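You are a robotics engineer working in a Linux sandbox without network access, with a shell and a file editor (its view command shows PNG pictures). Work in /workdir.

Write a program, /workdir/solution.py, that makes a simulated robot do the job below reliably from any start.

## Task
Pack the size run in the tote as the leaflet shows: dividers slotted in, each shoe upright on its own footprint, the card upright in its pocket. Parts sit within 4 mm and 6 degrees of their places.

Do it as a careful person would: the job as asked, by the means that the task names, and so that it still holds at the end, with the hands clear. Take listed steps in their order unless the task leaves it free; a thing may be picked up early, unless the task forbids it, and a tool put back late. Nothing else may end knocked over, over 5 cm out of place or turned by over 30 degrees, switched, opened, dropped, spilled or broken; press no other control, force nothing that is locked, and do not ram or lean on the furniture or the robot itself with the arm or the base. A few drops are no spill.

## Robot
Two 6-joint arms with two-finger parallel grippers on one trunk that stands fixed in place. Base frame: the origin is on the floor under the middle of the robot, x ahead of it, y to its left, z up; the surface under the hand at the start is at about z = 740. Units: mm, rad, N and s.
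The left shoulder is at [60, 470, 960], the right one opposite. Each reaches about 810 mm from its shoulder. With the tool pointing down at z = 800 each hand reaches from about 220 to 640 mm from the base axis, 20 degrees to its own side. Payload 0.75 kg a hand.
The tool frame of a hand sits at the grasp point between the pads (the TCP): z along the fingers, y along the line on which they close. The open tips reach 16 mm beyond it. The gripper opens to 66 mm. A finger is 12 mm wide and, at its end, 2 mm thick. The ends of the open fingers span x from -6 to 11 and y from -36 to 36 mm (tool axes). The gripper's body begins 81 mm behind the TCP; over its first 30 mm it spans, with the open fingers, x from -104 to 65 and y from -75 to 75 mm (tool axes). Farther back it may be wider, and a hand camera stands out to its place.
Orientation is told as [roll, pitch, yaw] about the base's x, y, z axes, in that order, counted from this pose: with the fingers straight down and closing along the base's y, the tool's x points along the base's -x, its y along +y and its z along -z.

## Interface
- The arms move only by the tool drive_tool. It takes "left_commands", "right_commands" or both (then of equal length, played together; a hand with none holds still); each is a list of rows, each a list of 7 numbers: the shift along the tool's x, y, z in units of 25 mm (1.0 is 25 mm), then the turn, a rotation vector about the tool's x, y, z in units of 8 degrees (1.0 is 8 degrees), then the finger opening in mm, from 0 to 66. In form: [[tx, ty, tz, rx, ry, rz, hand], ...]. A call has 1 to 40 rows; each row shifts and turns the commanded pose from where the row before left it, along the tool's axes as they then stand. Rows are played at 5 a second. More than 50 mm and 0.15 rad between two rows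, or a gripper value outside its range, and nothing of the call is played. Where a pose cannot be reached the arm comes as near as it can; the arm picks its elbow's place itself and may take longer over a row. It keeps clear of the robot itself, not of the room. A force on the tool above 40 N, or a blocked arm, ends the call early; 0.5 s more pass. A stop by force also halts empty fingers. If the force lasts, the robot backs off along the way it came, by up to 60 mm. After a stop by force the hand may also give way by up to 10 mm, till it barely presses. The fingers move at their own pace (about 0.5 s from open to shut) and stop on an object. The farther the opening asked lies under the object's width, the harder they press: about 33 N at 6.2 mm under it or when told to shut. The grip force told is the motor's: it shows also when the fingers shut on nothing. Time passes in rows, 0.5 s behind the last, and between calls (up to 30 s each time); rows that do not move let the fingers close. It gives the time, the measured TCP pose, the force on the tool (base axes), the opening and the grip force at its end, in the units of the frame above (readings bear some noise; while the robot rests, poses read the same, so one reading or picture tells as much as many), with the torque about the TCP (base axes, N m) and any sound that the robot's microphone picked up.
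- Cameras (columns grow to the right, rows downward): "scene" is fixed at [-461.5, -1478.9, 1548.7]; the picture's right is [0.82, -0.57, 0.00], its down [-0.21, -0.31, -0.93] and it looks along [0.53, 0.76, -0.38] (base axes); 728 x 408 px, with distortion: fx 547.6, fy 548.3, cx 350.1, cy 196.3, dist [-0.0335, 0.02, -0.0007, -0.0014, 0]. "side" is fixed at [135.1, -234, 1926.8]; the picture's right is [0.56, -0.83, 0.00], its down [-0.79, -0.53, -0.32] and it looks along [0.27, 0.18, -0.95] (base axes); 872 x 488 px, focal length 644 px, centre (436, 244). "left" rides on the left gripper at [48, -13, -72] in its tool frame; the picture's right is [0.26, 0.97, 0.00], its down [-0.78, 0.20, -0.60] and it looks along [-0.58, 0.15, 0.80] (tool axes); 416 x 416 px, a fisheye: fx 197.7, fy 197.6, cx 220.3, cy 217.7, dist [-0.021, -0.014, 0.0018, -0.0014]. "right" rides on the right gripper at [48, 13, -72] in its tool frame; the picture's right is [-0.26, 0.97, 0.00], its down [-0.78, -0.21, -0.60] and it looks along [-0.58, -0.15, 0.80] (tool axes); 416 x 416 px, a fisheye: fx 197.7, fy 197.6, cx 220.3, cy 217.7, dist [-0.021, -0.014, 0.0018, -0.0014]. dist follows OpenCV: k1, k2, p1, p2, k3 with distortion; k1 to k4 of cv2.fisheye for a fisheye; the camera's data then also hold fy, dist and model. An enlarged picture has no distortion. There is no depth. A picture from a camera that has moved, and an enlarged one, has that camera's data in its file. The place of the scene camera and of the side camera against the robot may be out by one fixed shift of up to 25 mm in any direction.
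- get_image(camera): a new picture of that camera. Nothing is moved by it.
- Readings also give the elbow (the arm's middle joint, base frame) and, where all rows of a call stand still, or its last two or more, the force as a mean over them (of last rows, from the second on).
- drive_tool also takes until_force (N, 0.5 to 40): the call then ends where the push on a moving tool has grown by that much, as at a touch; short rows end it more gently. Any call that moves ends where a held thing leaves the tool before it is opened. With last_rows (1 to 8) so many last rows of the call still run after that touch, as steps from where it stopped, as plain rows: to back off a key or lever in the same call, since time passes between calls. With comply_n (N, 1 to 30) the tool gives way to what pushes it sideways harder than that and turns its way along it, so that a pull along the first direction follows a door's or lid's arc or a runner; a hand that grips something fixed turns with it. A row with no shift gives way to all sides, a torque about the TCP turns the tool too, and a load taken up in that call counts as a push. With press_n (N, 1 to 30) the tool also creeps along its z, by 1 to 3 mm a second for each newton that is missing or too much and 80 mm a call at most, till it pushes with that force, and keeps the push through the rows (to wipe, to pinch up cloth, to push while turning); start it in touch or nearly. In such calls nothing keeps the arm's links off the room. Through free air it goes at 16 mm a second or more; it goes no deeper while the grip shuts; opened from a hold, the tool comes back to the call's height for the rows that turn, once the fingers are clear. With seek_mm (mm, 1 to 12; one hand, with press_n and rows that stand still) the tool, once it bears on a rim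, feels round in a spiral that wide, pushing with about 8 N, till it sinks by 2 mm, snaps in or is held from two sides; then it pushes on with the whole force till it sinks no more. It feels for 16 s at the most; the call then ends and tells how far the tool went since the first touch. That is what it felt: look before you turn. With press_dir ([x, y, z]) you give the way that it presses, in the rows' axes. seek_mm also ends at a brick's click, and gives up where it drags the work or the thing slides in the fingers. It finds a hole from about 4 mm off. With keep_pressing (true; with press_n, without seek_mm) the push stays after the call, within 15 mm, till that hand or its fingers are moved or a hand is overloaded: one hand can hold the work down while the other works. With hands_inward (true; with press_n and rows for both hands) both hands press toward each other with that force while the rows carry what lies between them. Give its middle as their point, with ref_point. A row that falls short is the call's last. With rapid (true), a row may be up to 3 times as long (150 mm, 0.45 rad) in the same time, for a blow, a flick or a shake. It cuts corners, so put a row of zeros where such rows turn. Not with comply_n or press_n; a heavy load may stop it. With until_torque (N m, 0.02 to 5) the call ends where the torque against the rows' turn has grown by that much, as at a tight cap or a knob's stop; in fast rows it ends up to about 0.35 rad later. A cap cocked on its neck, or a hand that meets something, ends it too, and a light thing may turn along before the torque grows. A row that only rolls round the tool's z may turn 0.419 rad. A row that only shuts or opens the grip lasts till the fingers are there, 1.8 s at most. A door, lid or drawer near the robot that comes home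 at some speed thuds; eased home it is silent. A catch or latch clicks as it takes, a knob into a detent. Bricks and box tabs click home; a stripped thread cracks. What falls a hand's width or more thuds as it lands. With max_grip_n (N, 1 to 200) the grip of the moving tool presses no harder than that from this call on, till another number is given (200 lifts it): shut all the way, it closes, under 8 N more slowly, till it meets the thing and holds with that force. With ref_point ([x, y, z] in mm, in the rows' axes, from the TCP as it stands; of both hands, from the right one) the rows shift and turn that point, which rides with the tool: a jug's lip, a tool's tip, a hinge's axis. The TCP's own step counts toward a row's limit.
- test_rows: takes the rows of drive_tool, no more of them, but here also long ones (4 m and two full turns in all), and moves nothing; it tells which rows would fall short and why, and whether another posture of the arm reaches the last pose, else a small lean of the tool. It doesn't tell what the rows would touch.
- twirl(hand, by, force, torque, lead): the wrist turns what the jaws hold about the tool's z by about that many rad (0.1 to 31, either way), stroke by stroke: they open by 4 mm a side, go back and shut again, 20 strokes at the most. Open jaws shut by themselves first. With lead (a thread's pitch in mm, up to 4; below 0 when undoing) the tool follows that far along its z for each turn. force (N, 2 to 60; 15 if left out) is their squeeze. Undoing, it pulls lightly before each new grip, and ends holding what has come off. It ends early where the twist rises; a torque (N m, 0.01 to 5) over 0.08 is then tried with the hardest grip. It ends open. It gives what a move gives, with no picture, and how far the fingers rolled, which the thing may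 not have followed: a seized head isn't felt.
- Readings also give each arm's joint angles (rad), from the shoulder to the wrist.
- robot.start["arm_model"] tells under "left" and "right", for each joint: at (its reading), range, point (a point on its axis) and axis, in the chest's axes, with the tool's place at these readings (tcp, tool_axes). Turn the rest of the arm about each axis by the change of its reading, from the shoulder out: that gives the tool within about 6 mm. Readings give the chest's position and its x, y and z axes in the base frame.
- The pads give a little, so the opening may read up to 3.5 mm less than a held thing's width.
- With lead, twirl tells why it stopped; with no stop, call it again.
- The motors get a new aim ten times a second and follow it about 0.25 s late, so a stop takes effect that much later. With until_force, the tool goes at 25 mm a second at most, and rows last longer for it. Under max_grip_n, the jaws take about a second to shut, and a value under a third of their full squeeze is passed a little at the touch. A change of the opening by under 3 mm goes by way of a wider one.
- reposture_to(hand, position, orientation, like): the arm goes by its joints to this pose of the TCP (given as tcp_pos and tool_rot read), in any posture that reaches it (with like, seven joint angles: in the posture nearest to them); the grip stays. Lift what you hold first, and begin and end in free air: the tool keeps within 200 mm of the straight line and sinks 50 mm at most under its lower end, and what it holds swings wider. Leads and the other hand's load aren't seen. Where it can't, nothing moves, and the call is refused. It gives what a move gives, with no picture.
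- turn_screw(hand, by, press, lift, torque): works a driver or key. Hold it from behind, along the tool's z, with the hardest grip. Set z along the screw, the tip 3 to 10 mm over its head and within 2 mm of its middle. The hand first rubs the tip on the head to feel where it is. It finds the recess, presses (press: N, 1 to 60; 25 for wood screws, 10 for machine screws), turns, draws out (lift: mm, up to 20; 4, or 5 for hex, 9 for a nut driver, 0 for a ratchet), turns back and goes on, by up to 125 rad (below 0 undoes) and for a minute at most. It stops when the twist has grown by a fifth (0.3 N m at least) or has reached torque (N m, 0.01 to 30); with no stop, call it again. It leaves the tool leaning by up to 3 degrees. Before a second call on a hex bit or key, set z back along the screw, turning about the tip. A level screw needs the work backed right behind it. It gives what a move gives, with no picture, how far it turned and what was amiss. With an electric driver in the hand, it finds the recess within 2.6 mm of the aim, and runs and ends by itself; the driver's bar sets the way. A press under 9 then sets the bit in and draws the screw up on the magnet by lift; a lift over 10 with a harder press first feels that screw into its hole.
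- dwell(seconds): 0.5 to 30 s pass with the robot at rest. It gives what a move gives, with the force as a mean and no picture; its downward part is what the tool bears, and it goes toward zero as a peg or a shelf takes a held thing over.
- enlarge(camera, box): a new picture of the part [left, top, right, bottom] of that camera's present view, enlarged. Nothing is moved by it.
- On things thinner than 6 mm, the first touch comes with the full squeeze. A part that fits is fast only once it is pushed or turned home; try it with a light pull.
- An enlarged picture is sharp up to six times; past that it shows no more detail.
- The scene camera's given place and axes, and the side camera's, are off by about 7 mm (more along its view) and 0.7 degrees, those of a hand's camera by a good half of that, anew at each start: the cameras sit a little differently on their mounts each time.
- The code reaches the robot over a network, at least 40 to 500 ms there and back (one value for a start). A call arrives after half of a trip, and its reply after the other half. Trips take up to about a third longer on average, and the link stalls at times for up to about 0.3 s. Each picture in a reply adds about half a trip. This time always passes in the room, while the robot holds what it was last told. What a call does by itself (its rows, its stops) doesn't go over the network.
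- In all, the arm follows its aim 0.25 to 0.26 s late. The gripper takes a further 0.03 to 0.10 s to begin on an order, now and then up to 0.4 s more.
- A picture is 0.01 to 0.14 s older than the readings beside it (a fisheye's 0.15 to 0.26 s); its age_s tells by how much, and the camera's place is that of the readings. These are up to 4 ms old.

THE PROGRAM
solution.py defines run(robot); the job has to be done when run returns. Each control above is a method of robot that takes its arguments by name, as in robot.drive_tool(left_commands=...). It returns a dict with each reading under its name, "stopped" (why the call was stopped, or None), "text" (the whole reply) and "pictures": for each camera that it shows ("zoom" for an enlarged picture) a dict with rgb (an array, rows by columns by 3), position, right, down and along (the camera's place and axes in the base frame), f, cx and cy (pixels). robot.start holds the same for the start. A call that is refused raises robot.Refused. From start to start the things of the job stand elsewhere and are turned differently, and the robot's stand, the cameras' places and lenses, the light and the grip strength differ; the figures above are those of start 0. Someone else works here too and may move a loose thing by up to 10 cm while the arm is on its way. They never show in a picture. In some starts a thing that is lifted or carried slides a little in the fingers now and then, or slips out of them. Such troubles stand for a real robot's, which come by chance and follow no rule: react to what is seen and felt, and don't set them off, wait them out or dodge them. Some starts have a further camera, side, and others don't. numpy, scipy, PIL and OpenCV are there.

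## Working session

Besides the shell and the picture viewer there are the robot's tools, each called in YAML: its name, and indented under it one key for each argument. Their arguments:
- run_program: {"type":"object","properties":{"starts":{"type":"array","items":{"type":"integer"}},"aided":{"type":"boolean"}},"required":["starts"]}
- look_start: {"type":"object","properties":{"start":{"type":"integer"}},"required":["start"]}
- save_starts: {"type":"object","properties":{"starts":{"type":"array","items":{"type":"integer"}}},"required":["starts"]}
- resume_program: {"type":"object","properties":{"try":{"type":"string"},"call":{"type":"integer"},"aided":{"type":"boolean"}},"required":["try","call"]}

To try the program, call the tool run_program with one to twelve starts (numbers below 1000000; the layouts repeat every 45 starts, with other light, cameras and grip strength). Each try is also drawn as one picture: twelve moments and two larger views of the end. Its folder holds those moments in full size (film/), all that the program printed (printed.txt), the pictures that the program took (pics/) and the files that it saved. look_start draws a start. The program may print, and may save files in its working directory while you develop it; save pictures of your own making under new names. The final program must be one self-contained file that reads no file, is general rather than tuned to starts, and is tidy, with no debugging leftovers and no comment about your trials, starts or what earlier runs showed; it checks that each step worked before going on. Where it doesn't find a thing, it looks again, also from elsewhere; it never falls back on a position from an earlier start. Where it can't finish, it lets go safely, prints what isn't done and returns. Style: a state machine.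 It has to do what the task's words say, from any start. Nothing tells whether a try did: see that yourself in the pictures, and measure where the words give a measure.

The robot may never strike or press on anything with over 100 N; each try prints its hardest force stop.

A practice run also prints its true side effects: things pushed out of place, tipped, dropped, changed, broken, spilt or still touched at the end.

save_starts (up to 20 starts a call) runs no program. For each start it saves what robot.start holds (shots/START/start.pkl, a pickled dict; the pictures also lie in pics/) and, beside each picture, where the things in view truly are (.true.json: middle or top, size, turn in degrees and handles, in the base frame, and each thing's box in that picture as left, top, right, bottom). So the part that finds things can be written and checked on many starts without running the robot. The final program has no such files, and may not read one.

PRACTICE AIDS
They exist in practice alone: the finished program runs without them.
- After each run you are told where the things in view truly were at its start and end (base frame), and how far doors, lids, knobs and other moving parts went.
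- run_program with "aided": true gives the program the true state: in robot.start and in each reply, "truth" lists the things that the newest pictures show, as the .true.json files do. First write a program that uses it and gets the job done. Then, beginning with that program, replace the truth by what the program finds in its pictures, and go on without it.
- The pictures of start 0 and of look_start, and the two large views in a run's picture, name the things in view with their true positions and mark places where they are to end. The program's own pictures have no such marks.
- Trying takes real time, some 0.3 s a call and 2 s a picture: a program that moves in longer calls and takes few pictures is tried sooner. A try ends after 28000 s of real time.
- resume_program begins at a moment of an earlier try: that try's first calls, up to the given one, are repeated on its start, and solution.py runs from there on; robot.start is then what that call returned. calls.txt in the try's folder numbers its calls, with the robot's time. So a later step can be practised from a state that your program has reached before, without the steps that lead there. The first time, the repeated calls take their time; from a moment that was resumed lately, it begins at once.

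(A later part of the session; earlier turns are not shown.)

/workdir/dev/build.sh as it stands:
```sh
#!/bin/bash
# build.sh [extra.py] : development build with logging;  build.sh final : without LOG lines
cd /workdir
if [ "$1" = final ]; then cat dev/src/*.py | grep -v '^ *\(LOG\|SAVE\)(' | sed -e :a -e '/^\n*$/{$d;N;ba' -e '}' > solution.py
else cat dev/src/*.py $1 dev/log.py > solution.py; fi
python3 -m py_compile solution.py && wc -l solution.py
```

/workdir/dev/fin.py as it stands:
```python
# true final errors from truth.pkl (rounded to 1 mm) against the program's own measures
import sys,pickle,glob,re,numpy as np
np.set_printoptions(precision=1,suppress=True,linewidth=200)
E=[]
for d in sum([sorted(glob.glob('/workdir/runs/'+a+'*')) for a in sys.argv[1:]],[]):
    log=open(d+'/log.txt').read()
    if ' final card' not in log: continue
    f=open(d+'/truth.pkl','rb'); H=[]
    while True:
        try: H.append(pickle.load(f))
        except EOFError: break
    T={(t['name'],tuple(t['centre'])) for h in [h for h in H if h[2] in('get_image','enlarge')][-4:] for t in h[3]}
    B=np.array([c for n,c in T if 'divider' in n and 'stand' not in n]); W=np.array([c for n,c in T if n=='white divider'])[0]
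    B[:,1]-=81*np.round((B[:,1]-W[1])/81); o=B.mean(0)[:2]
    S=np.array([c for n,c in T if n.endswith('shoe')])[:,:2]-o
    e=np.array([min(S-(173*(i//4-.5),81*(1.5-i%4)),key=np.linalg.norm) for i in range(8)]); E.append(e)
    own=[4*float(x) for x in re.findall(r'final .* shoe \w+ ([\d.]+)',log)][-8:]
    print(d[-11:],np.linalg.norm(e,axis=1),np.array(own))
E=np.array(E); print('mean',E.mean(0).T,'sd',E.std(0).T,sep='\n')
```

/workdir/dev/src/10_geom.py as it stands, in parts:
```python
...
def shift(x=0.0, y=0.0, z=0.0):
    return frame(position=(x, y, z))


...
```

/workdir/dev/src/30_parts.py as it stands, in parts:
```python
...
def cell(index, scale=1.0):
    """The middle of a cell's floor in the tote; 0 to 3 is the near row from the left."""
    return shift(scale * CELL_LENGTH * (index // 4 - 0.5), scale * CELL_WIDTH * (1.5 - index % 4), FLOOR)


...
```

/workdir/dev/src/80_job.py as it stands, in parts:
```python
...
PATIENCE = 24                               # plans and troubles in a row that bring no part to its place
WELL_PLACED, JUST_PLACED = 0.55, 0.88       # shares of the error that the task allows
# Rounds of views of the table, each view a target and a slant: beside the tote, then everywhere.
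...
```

run_program:
  starts: [8,9,10,12,14,15,906,902,54,61]
  aided: true

```text
start 8: the program ran to its end; ended at 1684 s after 1085 calls; force stops 0; side effects: none; picture: runs/031_start8/film.png
truly, at the start (base frame, mm): brown divider middle [549.0, 181.0, 776.0], turned 1.0 degrees; brown divider middle [548.0, 217.0, 776.0], turned 1.0 degrees; brown divider middle [548.0, 253.0, 776.0], turned 1.0 degrees; white divider middle [547.0, 289.0, 776.0], turned 1.0 degrees; pink shoe middle [372.0, -410.0, 771.0], turned -98.0 degrees; pink shoe middle [571.0, -299.0, 771.0], turned 85.0 degrees; yellow shoe middle [365.0, 405.0, 773.0], turned -62.0 degrees; yellow shoe middle [585.0, -560.0, 773.0], turned 43.0 degrees; green shoe middle [384.0, -280.0, 775.0], turned -89.0 degrees; green shoe middle [561.0, -404.0, 775.0], turned 95.0 degrees; red shoe middle [413.0, -574.0, 778.0], turned -133.0 degrees; red shoe middle [553.0, 414.0, 777.0], turned 38.0 degrees; size run card middle [326.0, 259.0, 776.0], turned -92.0 degrees; card stand middle [325.0, 259.0, 751.0], turned -92.0 degrees; shoe strap middle [371.0, 408.0, 790.0], turned to -0.0 degrees (shut 0.0, open 110.0); grooved tote middle [491.0, -50.0, 776.0], turned -90.0 degrees
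truly, at the end (base frame, mm): brown divider middle [495.0, -127.0, 774.0], turned 180.0 degrees; brown divider middle [495.0, -47.0, 774.0], turned 0.0 degrees; brown divider middle [494.0, 34.0, 774.0], turned 0.0 degrees; white divider middle [494.0, -46.0, 774.0], turned -90.0 degrees; pink shoe middle [407.0, 75.0, 775.0], turned -90.0 degrees; pink shoe middle [407.0, -7.0, 775.0], turned -90.0 degrees; yellow shoe middle [407.0, -86.0, 777.0], turned -91.0 degrees; yellow shoe middle [407.0, -168.0, 777.0], turned -90.0 degrees; green shoe middle [581.0, 76.0, 779.0], turned -91.0 degrees; green shoe middle [582.0, -4.0, 779.0], turned -90.0 degrees; red shoe middle [582.0, -86.0, 781.0], turned -91.0 degrees; red shoe middle [581.0, -167.0, 781.0], turned -90.0 degrees; size run card middle [318.0, -47.0, 800.0], turned -90.0 degrees; card stand middle [324.0, 260.0, 751.0], turned -91.0 degrees; shoe strap middle [415.0, -168.0, 794.0], turned to -0.0 degrees (shut 0.0, open 110.0); divider stand middle [548.0, 236.0, 752.0], turned -89.0 degrees
truly, parts that move: shoe strap turns from 0 (shut) to 110 (open) degrees: -0 at the start, -0 to -0 on the way, -0 at the end; shoe strap turns from 0 (shut) to 110 (open) degrees: -0 at the start, -0 to -0 on the way, -0 at the end; shoe strap turns from 0 (shut) to 110 (open) degrees: -0 at the start, -0 to -0 on the way, -0 at the end; shoe strap turns from 0 (shut) to 110 (open) degrees: -0 at the start, -0 to -0 on the way, -0 at the end; shoe strap turns from 0 (shut) to 110 (open) degrees: -0 at the start, -0 to -0 on the way, -0 at the end; shoe strap turns from 0 (shut) to 110 (open) degrees: -0 at the start, -0 to -0 on the way, -0 at the end; shoe strap turns from 0 (shut) to 110 (open) degrees: -0 at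 the start, -0 to -0 on the way, -0 at the end; shoe strap turns from 0 (shut) to 110 (open) degrees: -0 at the start, -0 to -0 on the way, -0 at the end
The tote is packed.

start 9: the program ran to its end; ended at 1250 s after 931 calls; force stops 0; side effects: none; picture: runs/031_start9/film.png
truly, at the start (base frame, mm): brown divider middle [499.0, 107.0, 776.0], turned -2.0 degrees; brown divider middle [500.0, 143.0, 776.0], turned -2.0 degrees; brown divider middle [501.0, 179.0, 776.0], turned -2.0 degrees; white divider middle [502.0, 215.0, 776.0], turned -2.0 degrees; pink shoe middle [329.0, -449.0, 771.0], turned -57.0 degrees; pink shoe middle [509.0, -637.0, 771.0], turned -67.0 degrees; yellow shoe middle [371.0, 353.0, 773.0], turned 174.0 degrees; yellow shoe middle [532.0, -509.0, 773.0], turned -87.0 degrees; green shoe middle [383.0, -328.0, 775.0], turned -87.0 degrees; green shoe middle [577.0, -374.0, 775.0], turned -5.0 degrees; red shoe middle [347.0, -615.0, 778.0], turned 29.0 degrees; red shoe middle [587.0, 373.0, 777.0], turned -96.0 degrees; size run card middle [290.0, 228.0, 776.0], turned -98.0 degrees; shoe strap middle [371.0, 346.0, 790.0], turned to -0.0 degrees (shut 0.0, open 110.0); card stand middle [288.0, 229.0, 751.0], turned -98.0 degrees; grooved tote middle [441.0, -100.0, 776.0], turned -90.0 degrees
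truly, at the end (base frame, mm): brown divider middle [443.0, -183.0, 774.0], turned -180.0 degrees; brown divider middle [444.0, -102.0, 774.0], turned -180.0 degrees; brown divider middle [444.0, -22.0, 774.0], turned 0.0 degrees; white divider middle [443.0, -103.0, 774.0], turned -90.0 degrees; pink shoe middle [358.0, 18.0, 775.0], turned -91.0 degrees; pink shoe middle [357.0, -63.0, 775.0], turned -90.0 degrees; yellow shoe middle [358.0, -142.0, 777.0], turned -90.0 degrees; yellow shoe middle [358.0, -224.0, 777.0], turned -90.0 degrees; green shoe middle [530.0, 20.0, 779.0], turned -90.0 degrees; green shoe middle [531.0, -63.0, 779.0], turned -90.0 degrees; red shoe middle [530.0, -142.0, 781.0], turned -90.0 degrees; red shoe middle [529.0, -224.0, 781.0], turned -90.0 degrees; size run card middle [266.0, -103.0, 800.0], turned 91.0 degrees; shoe strap middle [365.0, -224.0, 794.0], turned to -0.0 degrees (shut 0.0, open 110.0); shoe strap middle [538.0, -224.0, 800.0], turned to -0.0 degrees (shut 0.0, open 110.0); card stand middle [288.0, 229.0, 751.0], turned -98.0 degrees
truly, parts that move: shoe strap turns from 0 (shut) to 110 (open) degrees: -0 at the start, -0 to -0 on the way, -0 at the end; shoe strap turns from 0 (shut) to 110 (open) degrees: -0 at the start, -0 to -0 on the way, -0 at the end; shoe strap turns from 0 (shut) to 110 (open) degrees: -0 at the start, -0 to -0 on the way, -0 at the end; shoe strap turns from 0 (shut) to 110 (open) degrees: -0 at the start, -0 to -0 on the way, -0 at the end; shoe strap turns from 0 (shut) to 110 (open) degrees: -0 at the start, -0 to -0 on the way, -0 at the end; shoe strap turns from 0 (shut) to 110 (open) degrees: -0 at the start, -0 to -0 on the way, -0 at the end; shoe strap turns from 0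 (shut) to 110 (open) degrees: -0 at the start, -0 to -0 on the way, -0 at the end; shoe strap turns from 0 (shut) to 110 (open) degrees: -0 at the start, -0 to -0 on the way, -0 at the end
The tote is packed.

start 10: the program ran to its end; ended at 1416 s after 934 calls; force stops 0; side effects: none; picture: runs/031_start10/film.png
truly, at the start (base frame, mm): brown divider middle [493.0, 73.0, 776.0], turned -1.0 degrees; brown divider middle [494.0, 109.0, 776.0], turned -1.0 degrees; brown divider middle [494.0, 145.0, 776.0], turned -1.0 degrees; white divider middle [494.0, 181.0, 776.0], turned -1.0 degrees; pink shoe middle [352.0, -494.0, 771.0], turned -104.0 degrees; pink shoe middle [530.0, -393.0, 771.0], turned 85.0 degrees; yellow shoe middle [367.0, 364.0, 773.0], turned 129.0 degrees; yellow shoe middle [535.0, -639.0, 773.0], turned -163.0 degrees; green shoe middle [325.0, -369.0, 775.0], turned -93.0 degrees; green shoe middle [522.0, -483.0, 775.0], turned 83.0 degrees; red shoe middle [385.0, -642.0, 778.0], turned -148.0 degrees; red shoe middle [554.0, 306.0, 777.0], turned 129.0 degrees; size run card middle [265.0, 77.0, 776.0], turned -108.0 degrees; divider stand middle [494.0, 127.0, 752.0], turned -91.0 degrees; shoe strap middle [361.0, 359.0, 790.0], turned to -0.0 degrees (shut 0.0, open 110.0); card stand middle [264.0, 77.0, 751.0], turned -108.0 degrees
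truly, at the end (base frame, mm): brown divider middle [445.0, -230.0, 774.0], turned 0.0 degrees; brown divider middle [445.0, -148.0, 774.0], turned 180.0 degrees; brown divider middle [445.0, -67.0, 774.0], turned 0.0 degrees; white divider middle [445.0, -148.0, 774.0], turned -90.0 degrees; pink shoe middle [360.0, -27.0, 775.0], turned -91.0 degrees; pink shoe middle [358.0, -106.0, 775.0], turned -91.0 degrees; yellow shoe middle [358.0, -187.0, 777.0], turned -90.0 degrees; yellow shoe middle [358.0, -270.0, 777.0], turned -90.0 degrees; green shoe middle [532.0, -26.0, 779.0], turned -90.0 degrees; green shoe middle [532.0, -108.0, 779.0], turned -90.0 degrees; red shoe middle [534.0, -189.0, 781.0], turned -91.0 degrees; red shoe middle [532.0, -269.0, 781.0], turned -90.0 degrees; size run card middle [269.0, -148.0, 800.0], turned 90.0 degrees; shoe strap middle [365.0, -270.0, 794.0], turned to -0.0 degrees (shut 0.0, open 110.0); shoe strap middle [541.0, -269.0, 800.0], turned to -0.0 degrees (shut 0.0, open 110.0); shoe strap middle [366.0, -187.0, 794.0], turned to -0.0 degrees (shut 0.0, open 110.0)
truly, parts that move: shoe strap turns from 0 (shut) to 110 (open) degrees: -0 at the start, -0 to -0 on the way, -0 at the end; shoe strap turns from 0 (shut) to 110 (open) degrees: -0 at the start, -0 to -0 on the way, -0 at the end; shoe strap turns from 0 (shut) to 110 (open) degrees: -0 at the start, -0 to -0 on the way, -0 at the end; shoe strap turns from 0 (shut) to 110 (open) degrees: -0 at the start, -0 to -0 on the way, -0 at the end; shoe strap turns from 0 (shut) to 110 (open) degrees: -0 at the start, -0 to -0 on the way, -0 at the end; shoe strap turns from 0 (shut) to 110 (open) degrees: -0 at the start, -0 to -0 on the way, -0 at the end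; shoe strap turns from 0 (shut) to 110 (open) degrees: -0 at the start, -0 to -0 on the way, -0 at the end; shoe strap turns from 0 (shut) to 110 (open) degrees: -0 at the start, -0 to -0 on the way, -0 at the end
The tote is packed.

start 12: the program ran to its end; ended at 2041 s after 1163 calls; force stops 0; side effects: none; picture: runs/031_start12/film.png
truly, at the start (base frame, mm): brown divider middle [558.0, 217.0, 776.0], turned 1.0 degrees; brown divider middle [557.0, 253.0, 776.0], turned 1.0 degrees; brown divider middle [557.0, 289.0, 776.0], turned 1.0 degrees; white divider middle [556.0, 325.0, 776.0], turned 1.0 degrees; pink shoe middle [412.0, -329.0, 771.0], turned -77.0 degrees; pink shoe middle [609.0, -233.0, 771.0], turned -86.0 degrees; yellow shoe middle [363.0, 433.0, 773.0], turned 161.0 degrees; yellow shoe middle [559.0, -486.0, 773.0], turned 120.0 degrees; green shoe middle [415.0, -231.0, 775.0], turned -88.0 degrees; green shoe middle [593.0, -318.0, 775.0], turned 88.0 degrees; red shoe middle [391.0, -500.0, 778.0], turned 34.0 degrees; red shoe middle [536.0, 488.0, 777.0], turned -63.0 degrees; size run card middle [320.0, 231.0, 776.0], turned -73.0 degrees; shoe strap middle [386.0, -493.0, 796.0], turned to -0.0 degrees (shut 0.0, open 110.0); shoe strap middle [360.0, 425.0, 790.0], turned to -0.0 degrees (shut 0.0, open 110.0); shoe strap middle [552.0, -490.0, 790.0], turned to -0.0 degrees (shut 0.0, open 110.0)
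truly, at the end (base frame, mm): brown divider middle [493.0, -77.0, 774.0], turned 0.0 degrees; brown divider middle [493.0, 3.0, 774.0], turned 0.0 degrees; brown divider middle [494.0, 84.0, 774.0], turned 0.0 degrees; white divider middle [494.0, 3.0, 774.0], turned -90.0 degrees; pink shoe middle [406.0, 126.0, 775.0], turned -90.0 degrees; pink shoe middle [406.0, 45.0, 775.0], turned -90.0 degrees; yellow shoe middle [407.0, -36.0, 777.0], turned -90.0 degrees; yellow shoe middle [407.0, -117.0, 777.0], turned -90.0 degrees; green shoe middle [581.0, 126.0, 779.0], turned -90.0 degrees; green shoe middle [580.0, 44.0, 779.0], turned -90.0 degrees; red shoe middle [580.0, -38.0, 781.0], turned -90.0 degrees; red shoe middle [578.0, -118.0, 781.0], turned -90.0 degrees; size run card middle [315.0, 4.0, 800.0], turned 90.0 degrees; card stand middle [321.0, 232.0, 751.0], turned -73.0 degrees; divider stand middle [557.0, 271.0, 752.0], turned -89.0 degrees; shoe strap middle [414.0, -118.0, 794.0], turned to -0.0 degrees (shut 0.0, open 110.0)
truly, parts that move: shoe strap turns from 0 (shut) to 110 (open) degrees: -0 at the start, -0 to -0 on the way, -0 at the end; shoe strap turns from 0 (shut) to 110 (open) degrees: -0 at the start, -0 to -0 on the way, -0 at the end; shoe strap turns from 0 (shut) to 110 (open) degrees: -0 at the start, -0 to -0 on the way, -0 at the end; shoe strap turns from 0 (shut) to 110 (open) degrees: -0 at the start, -0 to -0 on the way, -0 at the end; shoe strap turns from 0 (shut) to 110 (open) degrees: -0 at the start, -0 to -0 on the way, -0 at the end; shoe strap turns from 0 (shut) to 110 (open) degrees: -0 at the start, -0 to -0 on the way, -0 at the end; shoe strap turns from 0 (shut) to 110 (open) degrees: -0 at the start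, -0 to -0 on the way, -0 at the end; shoe strap turns from 0 (shut) to 110 (open) degrees: -0 at the start, -0 to -0 on the way, -0 at the end
The tote is packed.

start 14: the program ran to its end; ended at 1444 s after 905 calls; force stops 0; side effects: none; picture: runs/031_start14/film.png
truly, at the start (base frame, mm): brown divider middle [489.0, 112.0, 776.0], turned 0.0 degrees; brown divider middle [490.0, 148.0, 776.0], turned 0.0 degrees; brown divider middle [490.0, 184.0, 776.0], turned 0.0 degrees; white divider middle [490.0, 220.0, 776.0], turned 0.0 degrees; pink shoe middle [259.0, -436.0, 771.0], turned -90.0 degrees; pink shoe middle [491.0, -335.0, 771.0], turned -105.0 degrees; yellow shoe middle [303.0, 314.0, 773.0], turned 72.0 degrees; yellow shoe middle [459.0, -602.0, 773.0], turned 113.0 degrees; green shoe middle [296.0, -326.0, 775.0], turned -95.0 degrees; green shoe middle [497.0, -472.0, 775.0], turned 95.0 degrees; red shoe middle [274.0, -576.0, 778.0], turned -109.0 degrees; red shoe middle [536.0, 386.0, 777.0], turned 42.0 degrees; size run card middle [272.0, 123.0, 776.0], turned -91.0 degrees; grooved tote middle [391.0, -100.0, 776.0], turned -90.0 degrees; shoe strap middle [304.0, -327.0, 793.0], turned to -0.0 degrees (shut 0.0, open 110.0); card stand middle [271.0, 123.0, 751.0], turned -91.0 degrees
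truly, at the end (base frame, mm): brown divider middle [395.0, -182.0, 774.0], turned -180.0 degrees; brown divider middle [395.0, -101.0, 774.0], turned 0.0 degrees; brown divider middle [394.0, -20.0, 774.0], turned 0.0 degrees; white divider middle [395.0, -101.0, 774.0], turned -90.0 degrees; pink shoe middle [308.0, 21.0, 775.0], turned -90.0 degrees; pink shoe middle [307.0, -60.0, 775.0], turned -90.0 degrees; yellow shoe middle [307.0, -142.0, 777.0], turned -90.0 degrees; yellow shoe middle [307.0, -223.0, 777.0], turned -90.0 degrees; green shoe middle [481.0, 20.0, 779.0], turned -90.0 degrees; green shoe middle [480.0, -62.0, 779.0], turned -90.0 degrees; red shoe middle [480.0, -140.0, 781.0], turned -90.0 degrees; red shoe middle [482.0, -221.0, 781.0], turned -90.0 degrees; size run card middle [218.0, -100.0, 800.0], turned 90.0 degrees; shoe strap middle [315.0, -223.0, 794.0], turned to -0.0 degrees (shut 0.0, open 110.0); shoe strap middle [490.0, -221.0, 800.0], turned to -0.0 degrees (shut 0.0, open 110.0); shoe strap middle [315.0, -142.0, 794.0], turned to -0.0 degrees (shut 0.0, open 110.0)
truly, parts that move: shoe strap turns from 0 (shut) to 110 (open) degrees: -0 at the start, -0 to -0 on the way, -0 at the end; shoe strap turns from 0 (shut) to 110 (open) degrees: -0 at the start, -0 to -0 on the way, -0 at the end; shoe strap turns from 0 (shut) to 110 (open) degrees: -0 at the start, -0 to -0 on the way, -0 at the end; shoe strap turns from 0 (shut) to 110 (open) degrees: -0 at the start, -0 to -0 on the way, -0 at the end; shoe strap turns from 0 (shut) to 110 (open) degrees: -0 at the start, -0 to -0 on the way, -0 at the end; shoe strap turns from 0 (shut) to 110 (open) degrees: -0 at the start, -0 to -0 on the way, -0 at the end; shoe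 strap turns from 0 (shut) to 110 (open) degrees: -0 at the start, -0 to -0 on the way, -0 at the end; shoe strap turns from 0 (shut) to 110 (open) degrees: -0 at the start, -0 to -0 on the way, -0 at the end
The tote is packed.

start 15: the program ran to its end; ended at 1717 s after 1093 calls; force stops 0; side effects: none; picture: runs/031_start15/film.png
truly, at the start (base frame, mm): brown divider middle [568.0, 124.0, 776.0], turned -4.0 degrees; brown divider middle [570.0, 160.0, 776.0], turned -4.0 degrees; brown divider middle [573.0, 196.0, 776.0], turned -4.0 degrees; white divider middle [575.0, 232.0, 776.0], turned -4.0 degrees; pink shoe middle [386.0, -432.0, 771.0], turned -81.0 degrees; pink shoe middle [570.0, -365.0, 771.0], turned -93.0 degrees; yellow shoe middle [338.0, 310.0, 773.0], turned -163.0 degrees; yellow shoe middle [603.0, -569.0, 773.0], turned -117.0 degrees; green shoe middle [398.0, -338.0, 775.0], turned -84.0 degrees; green shoe middle [601.0, -449.0, 775.0], turned 84.0 degrees; red shoe middle [399.0, -583.0, 778.0], turned -1.0 degrees; red shoe middle [598.0, 378.0, 777.0], turned -149.0 degrees; size run card middle [327.0, 173.0, 776.0], turned -65.0 degrees; shoe strap middle [341.0, 303.0, 790.0], turned to -0.0 degrees (shut 0.0, open 110.0); grooved tote middle [491.0, -100.0, 776.0], turned -90.0 degrees; card stand middle [326.0, 173.0, 751.0], turned -65.0 degrees
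truly, at the end (base frame, mm): brown divider middle [494.0, -183.0, 774.0], turned 0.0 degrees; brown divider middle [495.0, -101.0, 774.0], turned -180.0 degrees; brown divider middle [493.0, -20.0, 774.0], turned 0.0 degrees; white divider middle [494.0, -102.0, 774.0], turned -90.0 degrees; pink shoe middle [407.0, 20.0, 775.0], turned -89.0 degrees; pink shoe middle [407.0, -61.0, 775.0], turned -89.0 degrees; yellow shoe middle [407.0, -142.0, 777.0], turned -90.0 degrees; yellow shoe middle [409.0, -224.0, 777.0], turned -90.0 degrees; green shoe middle [579.0, 21.0, 779.0], turned -90.0 degrees; green shoe middle [580.0, -60.0, 779.0], turned -90.0 degrees; red shoe middle [581.0, -140.0, 781.0], turned -89.0 degrees; red shoe middle [582.0, -221.0, 781.0], turned -90.0 degrees; size run card middle [318.0, -104.0, 800.0], turned 90.0 degrees; shoe strap middle [416.0, -224.0, 794.0], turned to -0.0 degrees (shut 0.0, open 110.0); shoe strap middle [414.0, -141.0, 794.0], turned to -0.0 degrees (shut 0.0, open 110.0); shoe strap middle [590.0, -222.0, 800.0], turned to -0.0 degrees (shut 0.0, open 110.0)
truly, parts that move: shoe strap turns from 0 (shut) to 110 (open) degrees: -0 at the start, -0 to -0 on the way, -0 at the end; shoe strap turns from 0 (shut) to 110 (open) degrees: -0 at the start, -0 to -0 on the way, -0 at the end; shoe strap turns from 0 (shut) to 110 (open) degrees: -0 at the start, -0 to -0 on the way, -0 at the end; shoe strap turns from 0 (shut) to 110 (open) degrees: -0 at the start, -0 to -0 on the way, -0 at the end; shoe strap turns from 0 (shut) to 110 (open) degrees: -0 at the start, -0 to -0 on the way, -0 at the end; shoe strap turns from 0 (shut) to 110 (open) degrees: -0 at the start, -0 to -0 on the way, -0 at the end; shoe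 strap turns from 0 (shut) to 110 (open) degrees: -0 at the start, -0 to -0 on the way, -0 at the end; shoe strap turns from 0 (shut) to 110 (open) degrees: -0 at the start, -0 to -0 on the way, -0 at the end
The tote is packed.

start 906: the program ran to its end; ended at 1413 s after 1064 calls; force stops 0; side effects: none; picture: runs/031_start906/film.png
truly, at the start (base frame, mm): brown divider middle [526.0, 196.0, 776.0], turned 1.0 degrees; brown divider middle [525.0, 232.0, 776.0], turned 1.0 degrees; brown divider middle [525.0, 268.0, 776.0], turned 1.0 degrees; white divider middle [524.0, 304.0, 776.0], turned 1.0 degrees; pink shoe middle [335.0, -384.0, 771.0], turned -89.0 degrees; pink shoe middle [532.0, -292.0, 771.0], turned -70.0 degrees; yellow shoe middle [287.0, 414.0, 773.0], turned -13.0 degrees; yellow shoe middle [410.0, -589.0, 773.0], turned 115.0 degrees; green shoe middle [341.0, -289.0, 775.0], turned -83.0 degrees; green shoe middle [548.0, -407.0, 775.0], turned 75.0 degrees; red shoe middle [346.0, -465.0, 778.0], turned 92.0 degrees; red shoe middle [537.0, 465.0, 777.0], turned 14.0 degrees; size run card middle [293.0, 222.0, 776.0], turned -72.0 degrees; card stand middle [292.0, 221.0, 751.0], turned -72.0 degrees; grooved tote middle [441.0, -50.0, 776.0], turned -90.0 degrees; shoe strap middle [288.0, 421.0, 790.0], turned to -0.0 degrees (shut 0.0, open 110.0)
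truly, at the end (base frame, mm): brown divider middle [445.0, -131.0, 774.0], turned 180.0 degrees; brown divider middle [445.0, -50.0, 774.0], turned 0.0 degrees; brown divider middle [445.0, 32.0, 774.0], turned 0.0 degrees; white divider middle [445.0, -50.0, 774.0], turned -90.0 degrees; pink shoe middle [358.0, 70.0, 775.0], turned -90.0 degrees; pink shoe middle [357.0, -10.0, 775.0], turned -90.0 degrees; yellow shoe middle [358.0, -90.0, 777.0], turned -90.0 degrees; yellow shoe middle [358.0, -171.0, 777.0], turned -90.0 degrees; green shoe middle [530.0, 71.0, 779.0], turned -90.0 degrees; green shoe middle [531.0, -8.0, 779.0], turned -90.0 degrees; red shoe middle [530.0, -89.0, 781.0], turned -90.0 degrees; red shoe middle [531.0, -172.0, 781.0], turned -90.0 degrees; size run card middle [268.0, -50.0, 800.0], turned 90.0 degrees; shoe strap middle [365.0, -171.0, 794.0], turned to -0.0 degrees (shut 0.0, open 110.0); card stand middle [291.0, 222.0, 751.0], turned -73.0 degrees; shoe strap middle [539.0, -172.0, 800.0], turned to -0.0 degrees (shut 0.0, open 110.0)
truly, parts that move: shoe strap turns from 0 (shut) to 110 (open) degrees: -0 at the start, -0 to -0 on the way, -0 at the end; shoe strap turns from 0 (shut) to 110 (open) degrees: -0 at the start, -0 to -0 on the way, -0 at the end; shoe strap turns from 0 (shut) to 110 (open) degrees: -0 at the start, -0 to -0 on the way, -0 at the end; shoe strap turns from 0 (shut) to 110 (open) degrees: -0 at the start, -0 to -0 on the way, -0 at the end; shoe strap turns from 0 (shut) to 110 (open) degrees: -0 at the start, -0 to -0 on the way, -0 at the end; shoe strap turns from 0 (shut) to 110 (open) degrees: -0 at the start, -0 to -0 on the way, -0 at the end; shoe strap turns from 0 (shut) to 110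 (open) degrees: -0 at the start, -0 to -0 on the way, -0 at the end; shoe strap turns from 0 (shut) to 110 (open) degrees: -0 at the start, -0 to -0 on the way, -0 at the end
The tote is packed.

start 902: the program ran to its end; ended at 1289 s after 962 calls; force stops 0; side effects: none; picture: runs/031_start902/film.png
truly, at the start (base frame, mm): brown divider middle [581.0, 133.0, 776.0], turned 0.0 degrees; brown divider middle [581.0, 169.0, 776.0], turned 0.0 degrees; brown divider middle [581.0, 205.0, 776.0], turned 0.0 degrees; white divider middle [581.0, 241.0, 776.0], turned 0.0 degrees; pink shoe middle [306.0, -430.0, 771.0], turned -82.0 degrees; pink shoe middle [548.0, -319.0, 771.0], turned -87.0 degrees; yellow shoe middle [362.0, 332.0, 773.0], turned -47.0 degrees; yellow shoe middle [525.0, -627.0, 773.0], turned -158.0 degrees; green shoe middle [333.0, -322.0, 775.0], turned -87.0 degrees; green shoe middle [547.0, -415.0, 775.0], turned 88.0 degrees; red shoe middle [363.0, -576.0, 778.0], turned -19.0 degrees; red shoe middle [609.0, 437.0, 777.0], turned -155.0 degrees; size run card middle [349.0, 160.0, 776.0], turned -105.0 degrees; shoe strap middle [367.0, 337.0, 790.0], turned to -0.0 degrees (shut 0.0, open 110.0); grooved tote middle [441.0, -100.0, 776.0], turned -90.0 degrees; card stand middle [348.0, 160.0, 751.0], turned -105.0 degrees
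truly, at the end (base frame, mm): brown divider middle [446.0, -184.0, 774.0], turned -180.0 degrees; brown divider middle [444.0, -102.0, 774.0], turned -180.0 degrees; brown divider middle [444.0, -22.0, 774.0], turned 0.0 degrees; white divider middle [445.0, -103.0, 774.0], turned -90.0 degrees; pink shoe middle [358.0, 17.0, 775.0], turned -91.0 degrees; pink shoe middle [358.0, -63.0, 775.0], turned -89.0 degrees; yellow shoe middle [358.0, -144.0, 777.0], turned -89.0 degrees; yellow shoe middle [356.0, -226.0, 777.0], turned -89.0 degrees; green shoe middle [528.0, 20.0, 779.0], turned -90.0 degrees; green shoe middle [531.0, -62.0, 779.0], turned -89.0 degrees; red shoe middle [531.0, -144.0, 781.0], turned -90.0 degrees; red shoe middle [531.0, -223.0, 781.0], turned -89.0 degrees; size run card middle [268.0, -104.0, 800.0], turned -90.0 degrees; shoe strap middle [364.0, -226.0, 794.0], turned to -0.0 degrees (shut 0.0, open 110.0); shoe strap middle [539.0, -223.0, 800.0], turned to -0.0 degrees (shut 0.0, open 110.0); shoe strap middle [366.0, -144.0, 794.0], turned to -0.0 degrees (shut 0.0, open 110.0)
truly, parts that move: shoe strap turns from 0 (shut) to 110 (open) degrees: -0 at the start, -0 to -0 on the way, -0 at the end; shoe strap turns from 0 (shut) to 110 (open) degrees: -0 at the start, -0 to -0 on the way, -0 at the end; shoe strap turns from 0 (shut) to 110 (open) degrees: -0 at the start, -0 to -0 on the way, -0 at the end; shoe strap turns from 0 (shut) to 110 (open) degrees: -0 at the start, -0 to -0 on the way, -0 at the end; shoe strap turns from 0 (shut) to 110 (open) degrees: -0 at the start, -0 to -0 on the way, -0 at the end; shoe strap turns from 0 (shut) to 110 (open) degrees: -0 at the start, -0 to -0 on the way, -0 at the end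; shoe strap turns from 0 (shut) to 110 (open) degrees: -0 at the start, -0 to -0 on the way, -0 at the end; shoe strap turns from 0 (shut) to 110 (open) degrees: -0 at the start, -0 to -0 on the way, -0 at the end
The tote is packed.

start 54: the program ran to its end; ended at 2377 s after 1702 calls; force stops 0; side effects: none; picture: runs/031_start54/film.png
truly, at the start (base frame, mm): brown divider middle [499.0, 107.0, 776.0], turned -2.0 degrees; brown divider middle [500.0, 143.0, 776.0], turned -2.0 degrees; brown divider middle [501.0, 179.0, 776.0], turned -2.0 degrees; white divider middle [502.0, 215.0, 776.0], turned -2.0 degrees; pink shoe middle [329.0, -449.0, 771.0], turned -57.0 degrees; pink shoe middle [509.0, -637.0, 771.0], turned -67.0 degrees; yellow shoe middle [371.0, 353.0, 773.0], turned 174.0 degrees; yellow shoe middle [532.0, -509.0, 773.0], turned -87.0 degrees; green shoe middle [383.0, -328.0, 775.0], turned -87.0 degrees; green shoe middle [577.0, -374.0, 775.0], turned -5.0 degrees; red shoe middle [347.0, -615.0, 778.0], turned 29.0 degrees; red shoe middle [587.0, 372.0, 777.0], turned -96.0 degrees; size run card middle [290.0, 228.0, 776.0], turned -98.0 degrees; grooved tote middle [441.0, -100.0, 776.0], turned -90.0 degrees; shoe strap middle [391.0, -327.0, 793.0], turned to -0.0 degrees (shut 0.0, open 110.0); shoe strap middle [371.0, 346.0, 790.0], turned to -0.0 degrees (shut 0.0, open 110.0)
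truly, at the end (base frame, mm): brown divider middle [445.0, -183.0, 774.0], turned -180.0 degrees; brown divider middle [445.0, -101.0, 774.0], turned -180.0 degrees; brown divider middle [444.0, -21.0, 774.0], turned 0.0 degrees; white divider middle [444.0, -101.0, 774.0], turned -90.0 degrees; pink shoe middle [356.0, 19.0, 775.0], turned -90.0 degrees; pink shoe middle [358.0, -61.0, 775.0], turned -90.0 degrees; yellow shoe middle [357.0, -143.0, 777.0], turned -90.0 degrees; yellow shoe middle [358.0, -223.0, 777.0], turned -90.0 degrees; green shoe middle [530.0, 20.0, 779.0], turned -90.0 degrees; green shoe middle [530.0, -61.0, 779.0], turned -90.0 degrees; red shoe middle [531.0, -142.0, 781.0], turned -90.0 degrees; red shoe middle [531.0, -223.0, 781.0], turned -89.0 degrees; size run card middle [268.0, -102.0, 800.0], turned -90.0 degrees; shoe strap middle [366.0, -223.0, 794.0], turned to -0.0 degrees (shut 0.0, open 110.0); shoe strap middle [539.0, -223.0, 800.0], turned to -0.0 degrees (shut 0.0, open 110.0); shoe strap middle [365.0, -142.0, 794.0], turned to -0.0 degrees (shut 0.0, open 110.0)
truly, parts that move: shoe strap turns from 0 (shut) to 110 (open) degrees: -0 at the start, -0 to -0 on the way, -0 at the end; shoe strap turns from 0 (shut) to 110 (open) degrees: -0 at the start, -0 to -0 on the way, -0 at the end; shoe strap turns from 0 (shut) to 110 (open) degrees: -0 at the start, -0 to -0 on the way, -0 at the end; shoe strap turns from 0 (shut) to 110 (open) degrees: -0 at the start, -0 to -0 on the way, -0 at the end; shoe strap turns from 0 (shut) to 110 (open) degrees: -0 at the start, -0 to 0.4 on the way, -0 at the end; shoe strap turns from 0 (shut) to 110 (open) degrees: -0 at the start, -0 to -0 on the way, -0 at the end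; shoe strap turns from 0 (shut) to 110 (open) degrees: -0 at the start, -0 to -0 on the way, -0 at the end; shoe strap turns from 0 (shut) to 110 (open) degrees: -0 at the start, -0 to -0 on the way, -0 at the end
The tote is packed.

start 61: the program ran to its end; ended at 2490 s after 1488 calls; force stops 0; side effects: none; picture: runs/031_start61/film.png
truly, at the start (base frame, mm): brown divider middle [611.0, 78.0, 776.0], turned 0.0 degrees; brown divider middle [611.0, 114.0, 776.0], turned 0.0 degrees; brown divider middle [611.0, 150.0, 776.0], turned 0.0 degrees; white divider middle [611.0, 186.0, 776.0], turned 0.0 degrees; pink shoe middle [371.0, -504.0, 771.0], turned -71.0 degrees; pink shoe middle [628.0, -383.0, 771.0], turned -82.0 degrees; yellow shoe middle [402.0, 374.0, 773.0], turned 65.0 degrees; yellow shoe middle [603.0, -675.0, 773.0], turned -93.0 degrees; green shoe middle [425.0, -362.0, 775.0], turned -89.0 degrees; green shoe middle [542.0, -536.0, 775.0], turned 95.0 degrees; red shoe middle [392.0, -653.0, 778.0], turned 109.0 degrees; red shoe middle [617.0, 312.0, 777.0], turned 130.0 degrees; size run card middle [360.0, 188.0, 776.0], turned -104.0 degrees; grooved tote middle [491.0, -150.0, 776.0], turned -90.0 degrees; shoe strap middle [433.0, -362.0, 793.0], turned to -0.0 degrees (shut 0.0, open 110.0); shoe strap middle [493.0, 920.0, 802.0], turned to -0.0 degrees (shut 0.0, open 110.0)
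truly, at the end (base frame, mm): brown divider middle [494.0, -233.0, 774.0], turned -180.0 degrees; brown divider middle [494.0, -152.0, 774.0], turned -180.0 degrees; brown divider middle [494.0, -71.0, 774.0], turned 0.0 degrees; white divider middle [494.0, -152.0, 774.0], turned -90.0 degrees; pink shoe middle [408.0, -31.0, 775.0], turned -90.0 degrees; pink shoe middle [409.0, -111.0, 775.0], turned -90.0 degrees; yellow shoe middle [407.0, -192.0, 777.0], turned -91.0 degrees; yellow shoe middle [408.0, -273.0, 777.0], turned -90.0 degrees; green shoe middle [580.0, -31.0, 779.0], turned -90.0 degrees; green shoe middle [580.0, -111.0, 779.0], turned -90.0 degrees; red shoe middle [580.0, -192.0, 781.0], turned -90.0 degrees; red shoe middle [580.0, -272.0, 781.0], turned -90.0 degrees; size run card middle [317.0, -152.0, 800.0], turned -90.0 degrees; shoe strap middle [416.0, -273.0, 794.0], turned to -0.0 degrees (shut 0.0, open 110.0); shoe strap middle [415.0, -192.0, 794.0], turned to -0.0 degrees (shut 0.0, open 110.0); shoe strap middle [588.0, -273.0, 800.0], turned to -0.0 degrees (shut 0.0, open 110.0)
truly, parts that move: shoe strap turns from 0 (shut) to 110 (open) degrees: -0 at the start, -0 to -0 on the way, -0 at the end; shoe strap turns from 0 (shut) to 110 (open) degrees: -0 at the start, -0 to -0 on the way, -0 at the end; shoe strap turns from 0 (shut) to 110 (open) degrees: -0 at the start, -0 to -0 on the way, -0 at the end; shoe strap turns from 0 (shut) to 110 (open) degrees: -0 at the start, -0 to -0 on the way, -0 at the end; shoe strap turns from 0 (shut) to 110 (open) degrees: -0 at the start, -0 to -0 on the way, -0 at the end; shoe strap turns from 0 (shut) to 110 (open) degrees: -0 at the start, -0 to -0 on the way, -0 at the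 end; shoe strap turns from 0 (shut) to 110 (open) degrees: -0 at the start, -0 to -0 on the way, -0 at the end; shoe strap turns from 0 (shut) to 110 (open) degrees: -0 at the start, -0 to -0 on the way, -0 at the end
The tote is packed.
```

```bash
cd /workdir/dev; sed -i 's/(173\*(i\/\/4-.5),/(173*(i\/\/4-.5)-.5,/' fin.py && python3 fin.py 031; for d in ../runs/031_*; do echo "## $d"; grep -E "TROUBLE|Traceback|END|DROP" $d/log.txt | grep -v "on purpose" | cut -c1-170; done
```

```text
031_start10 [2.  1.8 1.8 0.2 1.2 1.  3.  1.2] [0.4 1.8 2.2 0.2 1.1 0.4 2.1 1.4]
031_start12 [1.3 1.3 1.3 1.3 2.  0.6 0.9 1.5] [2.  2.  1.1 0.8 1.7 1.  0.2 2. ]
031_start14 [0.6 0.9 0.9 0.9 0.6 1.7 1.7 2. ] [0.5 1.  1.2 1.5 0.8 1.8 1.7 1.1]
031_start15 [0.  0.  0.  2.2 1.4 1.  2.2 2.8] [1.9 1.  1.5 1.2 0.6 0.4 1.  1.4]
031_start54 [1.8 0.5 1.1 0.5 0.5 0.5 0.5 0.5] [0.5 0.6 0.9 0.4 0.4 0.2 0.4 0.6]
031_start61 [1.1 2.1 0.5 1.1 0.5 0.5 0.5 1.5] [1.2 2.  1.1 1.4 1.4 2.1 0.8 1.6]
/031_start8 [0.5 1.1 1.1 0.5 1.1 2.5 1.8 1.1] [1.  0.9 2.4 0.4 1.  2.4 1.8 1.6]
/031_start9 [1.8 1.1 1.8 1.5 1.1 1.8 1.1 0.5] [1.4 0.8 1.2 0.3 1.1 2.5 0.2 0.6]
31_start902 [1.8 0.8 0.8 2.5 3.  0.4 0.8 1.3] [1.4 0.5 0.5 2.9 2.9 1.8 1.  1. ]
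31_start906 [1.8 1.2 0.2 0.2 1.2 1.2 1.6 0.8] [0.3 1.5 0.9 0.8 2.1 3.  2.4 1.1]
mean
[[ 0.2  0.1  0.1  0.2 -0.1  0.3  0.6  0.3]
 [-0.5  0.1  0.3 -0.1  0.5  0.2  0.6  0.8]]
sd
[[1.  0.8 0.6 1.  1.2 0.7 1.1 0.9]
 [0.9 0.9 0.9 0.8 0.8 1.  0.9 0.8]]
## ../runs/031_start10
934 1416s END real 1413 sim 1011 cpu 206 
## ../runs/031_start12
527 935s TROUBLE the right red shoe is not where it was  
805 1433s TROUBLE the right arm was stopped: stopped in row 9 (right hand): the held thing left the tool; the commanded pose is now the measured one  
1163 2040s END real 1867 sim 1313 cpu 282 
## ../runs/031_start14
473 768s TROUBLE the left yellow shoe is not where it was  
905 1444s END real 1431 sim 1008 cpu 201 
## ../runs/031_start15
553 890s TROUBLE the left yellow shoe is not where it was  
1093 1717s END real 1593 sim 1117 cpu 242 
## ../runs/031_start54
418 589s TROUBLE the left arm was stopped: stopped in row 9 (left hand): the held thing left the tool; the commanded pose is now the measured one  
441 623s TROUBLE the left arm was stopped: stopped in row 9 (left hand): the held thing left the tool; the commanded pose is now the measured one  
466 660s DROP right red shoe [ 44. 297. 161.] 0.2 
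578 818s DROP left pink shoe [-26. -11. 167.] 0.0 
736 1039s DROP right pink shoe [  93. -357.  144.] 0.0 
863 1229s DROP left yellow shoe [-113.  295.  156.] 0.0 
973 1368s TROUBLE the right arm was stopped: stopped in row 9 (right hand): the held thing left the tool; the commanded pose is now the measured one  
1047 1478s DROP right yellow shoe [  45. -299.  149.] 0.2 
1076 1514s TROUBLE the right arm was stopped: stopped in row 8 (right hand): the held thing left the tool; the commanded pose is now the measured one  
1145 1602s DROP left green shoe [ 75.   1. 199.] 0.0 
1186 1676s TROUBLE the right hand meets something on its way down  
1338 1870s DROP right green shoe [ 94. -36. 181.] 0.0 
1465 2052s DROP left red shoe [  43. -418.  166.] 0.3 
1702 2377s END real 2246 sim 1504 cpu 452 
## ../runs/031_start61
375 610s TROUBLE the cross divider has not gone into its slots  
456 720s DROP left pink shoe [-32. -42. 164.] 0.0 
577 926s DROP right pink shoe [-74.  21. 152.] 0.0 
698 1138s DROP left yellow shoe [-122.  282.  154.] 0.0 
864 1407s DROP right yellow shoe [ -84. -131.  157.] 0.0 
1009 1678s DROP left green shoe [ 67. -20. 187.] 0.0 
1126 1879s DROP right green shoe [ 67.  38. 159.] 0.2 
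1243 2098s DROP left red shoe [ 68. -45. 163.] 0.1 
1350 2285s DROP right red shoe [-132.  223.  162.] 0.0 
1488 2490s END real 2244 sim 1508 cpu 453 
## ../runs/031_start8
354 558s TROUBLE the cross divider has not gone into its slots  
1085 1684s END real 1674 sim 1146 cpu 262 
## ../runs/031_start9
931 1250s END real 1375 sim 909 cpu 209 
## ../runs/031_start902
690 925s TROUBLE the right arm was stopped: stopped in row 1 (right hand): the held thing left the tool; the commanded pose is now the measured one  
705 945s TROUBLE the right green shoe is not where it was  
962 1289s END real 1376 sim 934 cpu 211 
## ../runs/031_start906
1064 1413s END real 1483 sim 995 cpu 242 
```

View /workdir/runs/031_start12/film.png

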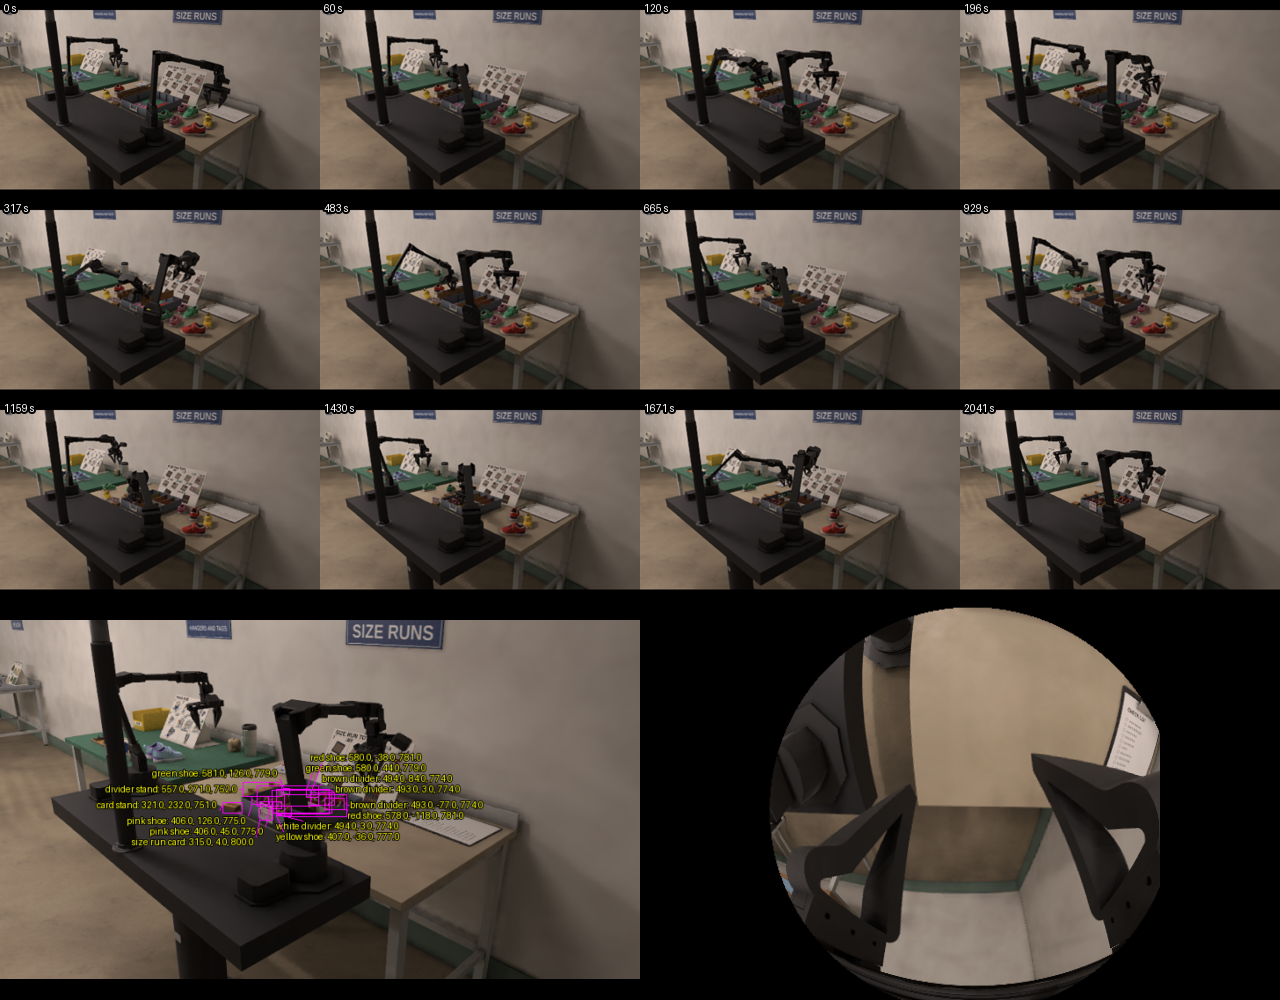

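```bash
cd /workdir/dev && grep -E "check (right yellow|left green)|miss 0\.|  tote |anchor" ../runs/031_start902/log.txt | grep -B3 -A1 "check" | cut -c1-200 | head -60; grep -E "check (left red)|miss 0\.|  tote |anchor" ../runs/031_start10/log.txt | grep -B3 -A1 "check" | cut -c1-200 | tail -16
```

```text
610 825s     tote 0.92 300 [-0.94  0.12  0.   -0.    0.    0.24] 
610 825s     anchor 0.96 159 [-1.03 -0.67 -0.03 -0.1   0.14 -0.1 ] 
610 825s     anchor 0.93 151 [-0.2   0.04 -0.42  0.02  0.08 -0.19] 
621 837s == check right yellow shoe 
624 838s     tote 0.91 366 [-0.76  0.41  0.    0.   -0.    0.14] 
624 838s     anchor 0.88 186 [-0.94 -0.46 -0.48 -0.08  0.22 -0.04] 
624 838s     anchor 0.94 178 [-0.31  0.01 -0.39  0.04  0.06 -0.06] 
624 838s   check right yellow shoe 0.91 236 [-1.69 -1.4  -0.08  0.02 -0.1   0.49] est [ -87.9 -124.9   37.2] 0.7 0.1 true [ -88.5 -123.    37. ] 1.0 0 [v95]
624 838s   miss 0.55 True 
--
658 881s     tote 0.84 256 [-0.62  0.22  0.   -0.    0.    0.04] 
658 881s     anchor 0.91 100 [-0.15 -1.04 -1.97 -0.09  0.06 -0.07] 
658 881s     anchor 0.89 166 [-0.48 -0.3  -0.1   0.03  0.05 -0.02] 
670 900s == check left green shoe 
673 901s     tote 0.8 288 [-0.37 -1.3   0.    0.    0.    0.  ] 
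673 901s     anchor 0.79 127 [-0.9  -0.19 -0.4  -0.06 -0.16  0.12] 
673 901s     anchor 0.79 175 [-1.19 -0.08  0.11 -0.08  0.    0.02] 
673 901s   check left green shoe 0.94 237 [-1.9   0.73  0.04 -0.01  0.01  0.2 ] est [ 84.3 120.7  39.4] 0.4 0.0 true [ 83.5 122.   39. ] 0.0 0 [v100]
673 901s   miss 0.51 True 
--
957 1271s     anchor 0.77 98 [ 1.42 -1.11 -0.28  0.26  0.01  0.11] 
957 1271s     anchor 0.74 145 [-0.53 -0.13  0.45 -0.09  0.08 -0.16] 
957 1271s     anchor 0.87 136 [ 0.52 -0.97 -0.5  -0.22 -0.11 -0.26] 
957 1271s   check right yellow shoe 0.89 179 [-1.02  0.36  0.4   0.03  0.17 -0.04] est [ -89.7 -125.3   37.6] 0.6 0.1 true [ -88.5 -123.    37. ] 1.0 0 [v139]
957 1271s   check left green shoe 0.86 216 [ 0.1   1.55 -0.08 -0.04 -0.   -0.94] est [ 83.5 121.6  39.4] -0.6 0.0 true [ 83.5 123.   39. ] 0.0 0 [v140]
751 1139s     tote 0.85 210 [-0.26 -0.67 -0.   -0.    0.    0.18] 
751 1139s     anchor 0.79 95 [ 0.2  -0.36 -1.66  0.28 -0.21 -0.01] 
751 1139s     anchor 0.88 111 [-0.69 -0.43 -0.43  0.06  0.11 -0.08] 
765 1158s == check left red shoe 
768 1159s     tote 0.87 236 [ 0.33 -1.09  0.   -0.   -0.    0.16] 
768 1159s     anchor 0.87 127 [-0.19  0.1  -1.66  0.23 -0.04  0.09] 
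768 1159s     anchor 0.99 136 [-0.4   0.24 -1.03 -0.12  0.13 -0.1 ] 
768 1159s   check left red shoe 0.89 231 [ 2.07  0.15  0.08  0.07 -0.01 -0.16] est [ 89.6 -39.   41.6] -0.5 0.1 true [ 87.5 -41.   41. ] -1.0 0 [v111]
768 1159s   miss 0.52 True 
--
929 1396s     anchor 0.57 93 [ 0.6   0.37  1.04 -0.01 -0.07  0.18] 
929 1396s     anchor 0.83 169 [ 0.77 -1.1  -0.42  0.01 -0.01  0.11] 
929 1396s     anchor 0.8 124 [ 1.31  0.44 -1.45  0.02 -0.12  0.39] 
929 1396s   check left red shoe 0.88 215 [ 0.   -0.65  0.29 -0.02  0.14  0.16] est [ 89.4 -39.3  41.9] 0.0 0.1 true [ 88.5 -41.   41. ] -1.0 0 [v135]
```

```bash
cd /workdir && sed -i 's/^WELL_PLACED, JUST_PLACED = 0.55, 0.88       #/WELL_PLACED, JUST_PLACED = 0.5, 0.88        #/' dev/src/80_job.py && grep -n "^WELL" dev/src/80_job.py && dev/build.sh
```

```text
4:WELL_PLACED, JUST_PLACED = 0.5, 0.88        # shares of the error that the task allows
2155 solution.py
```

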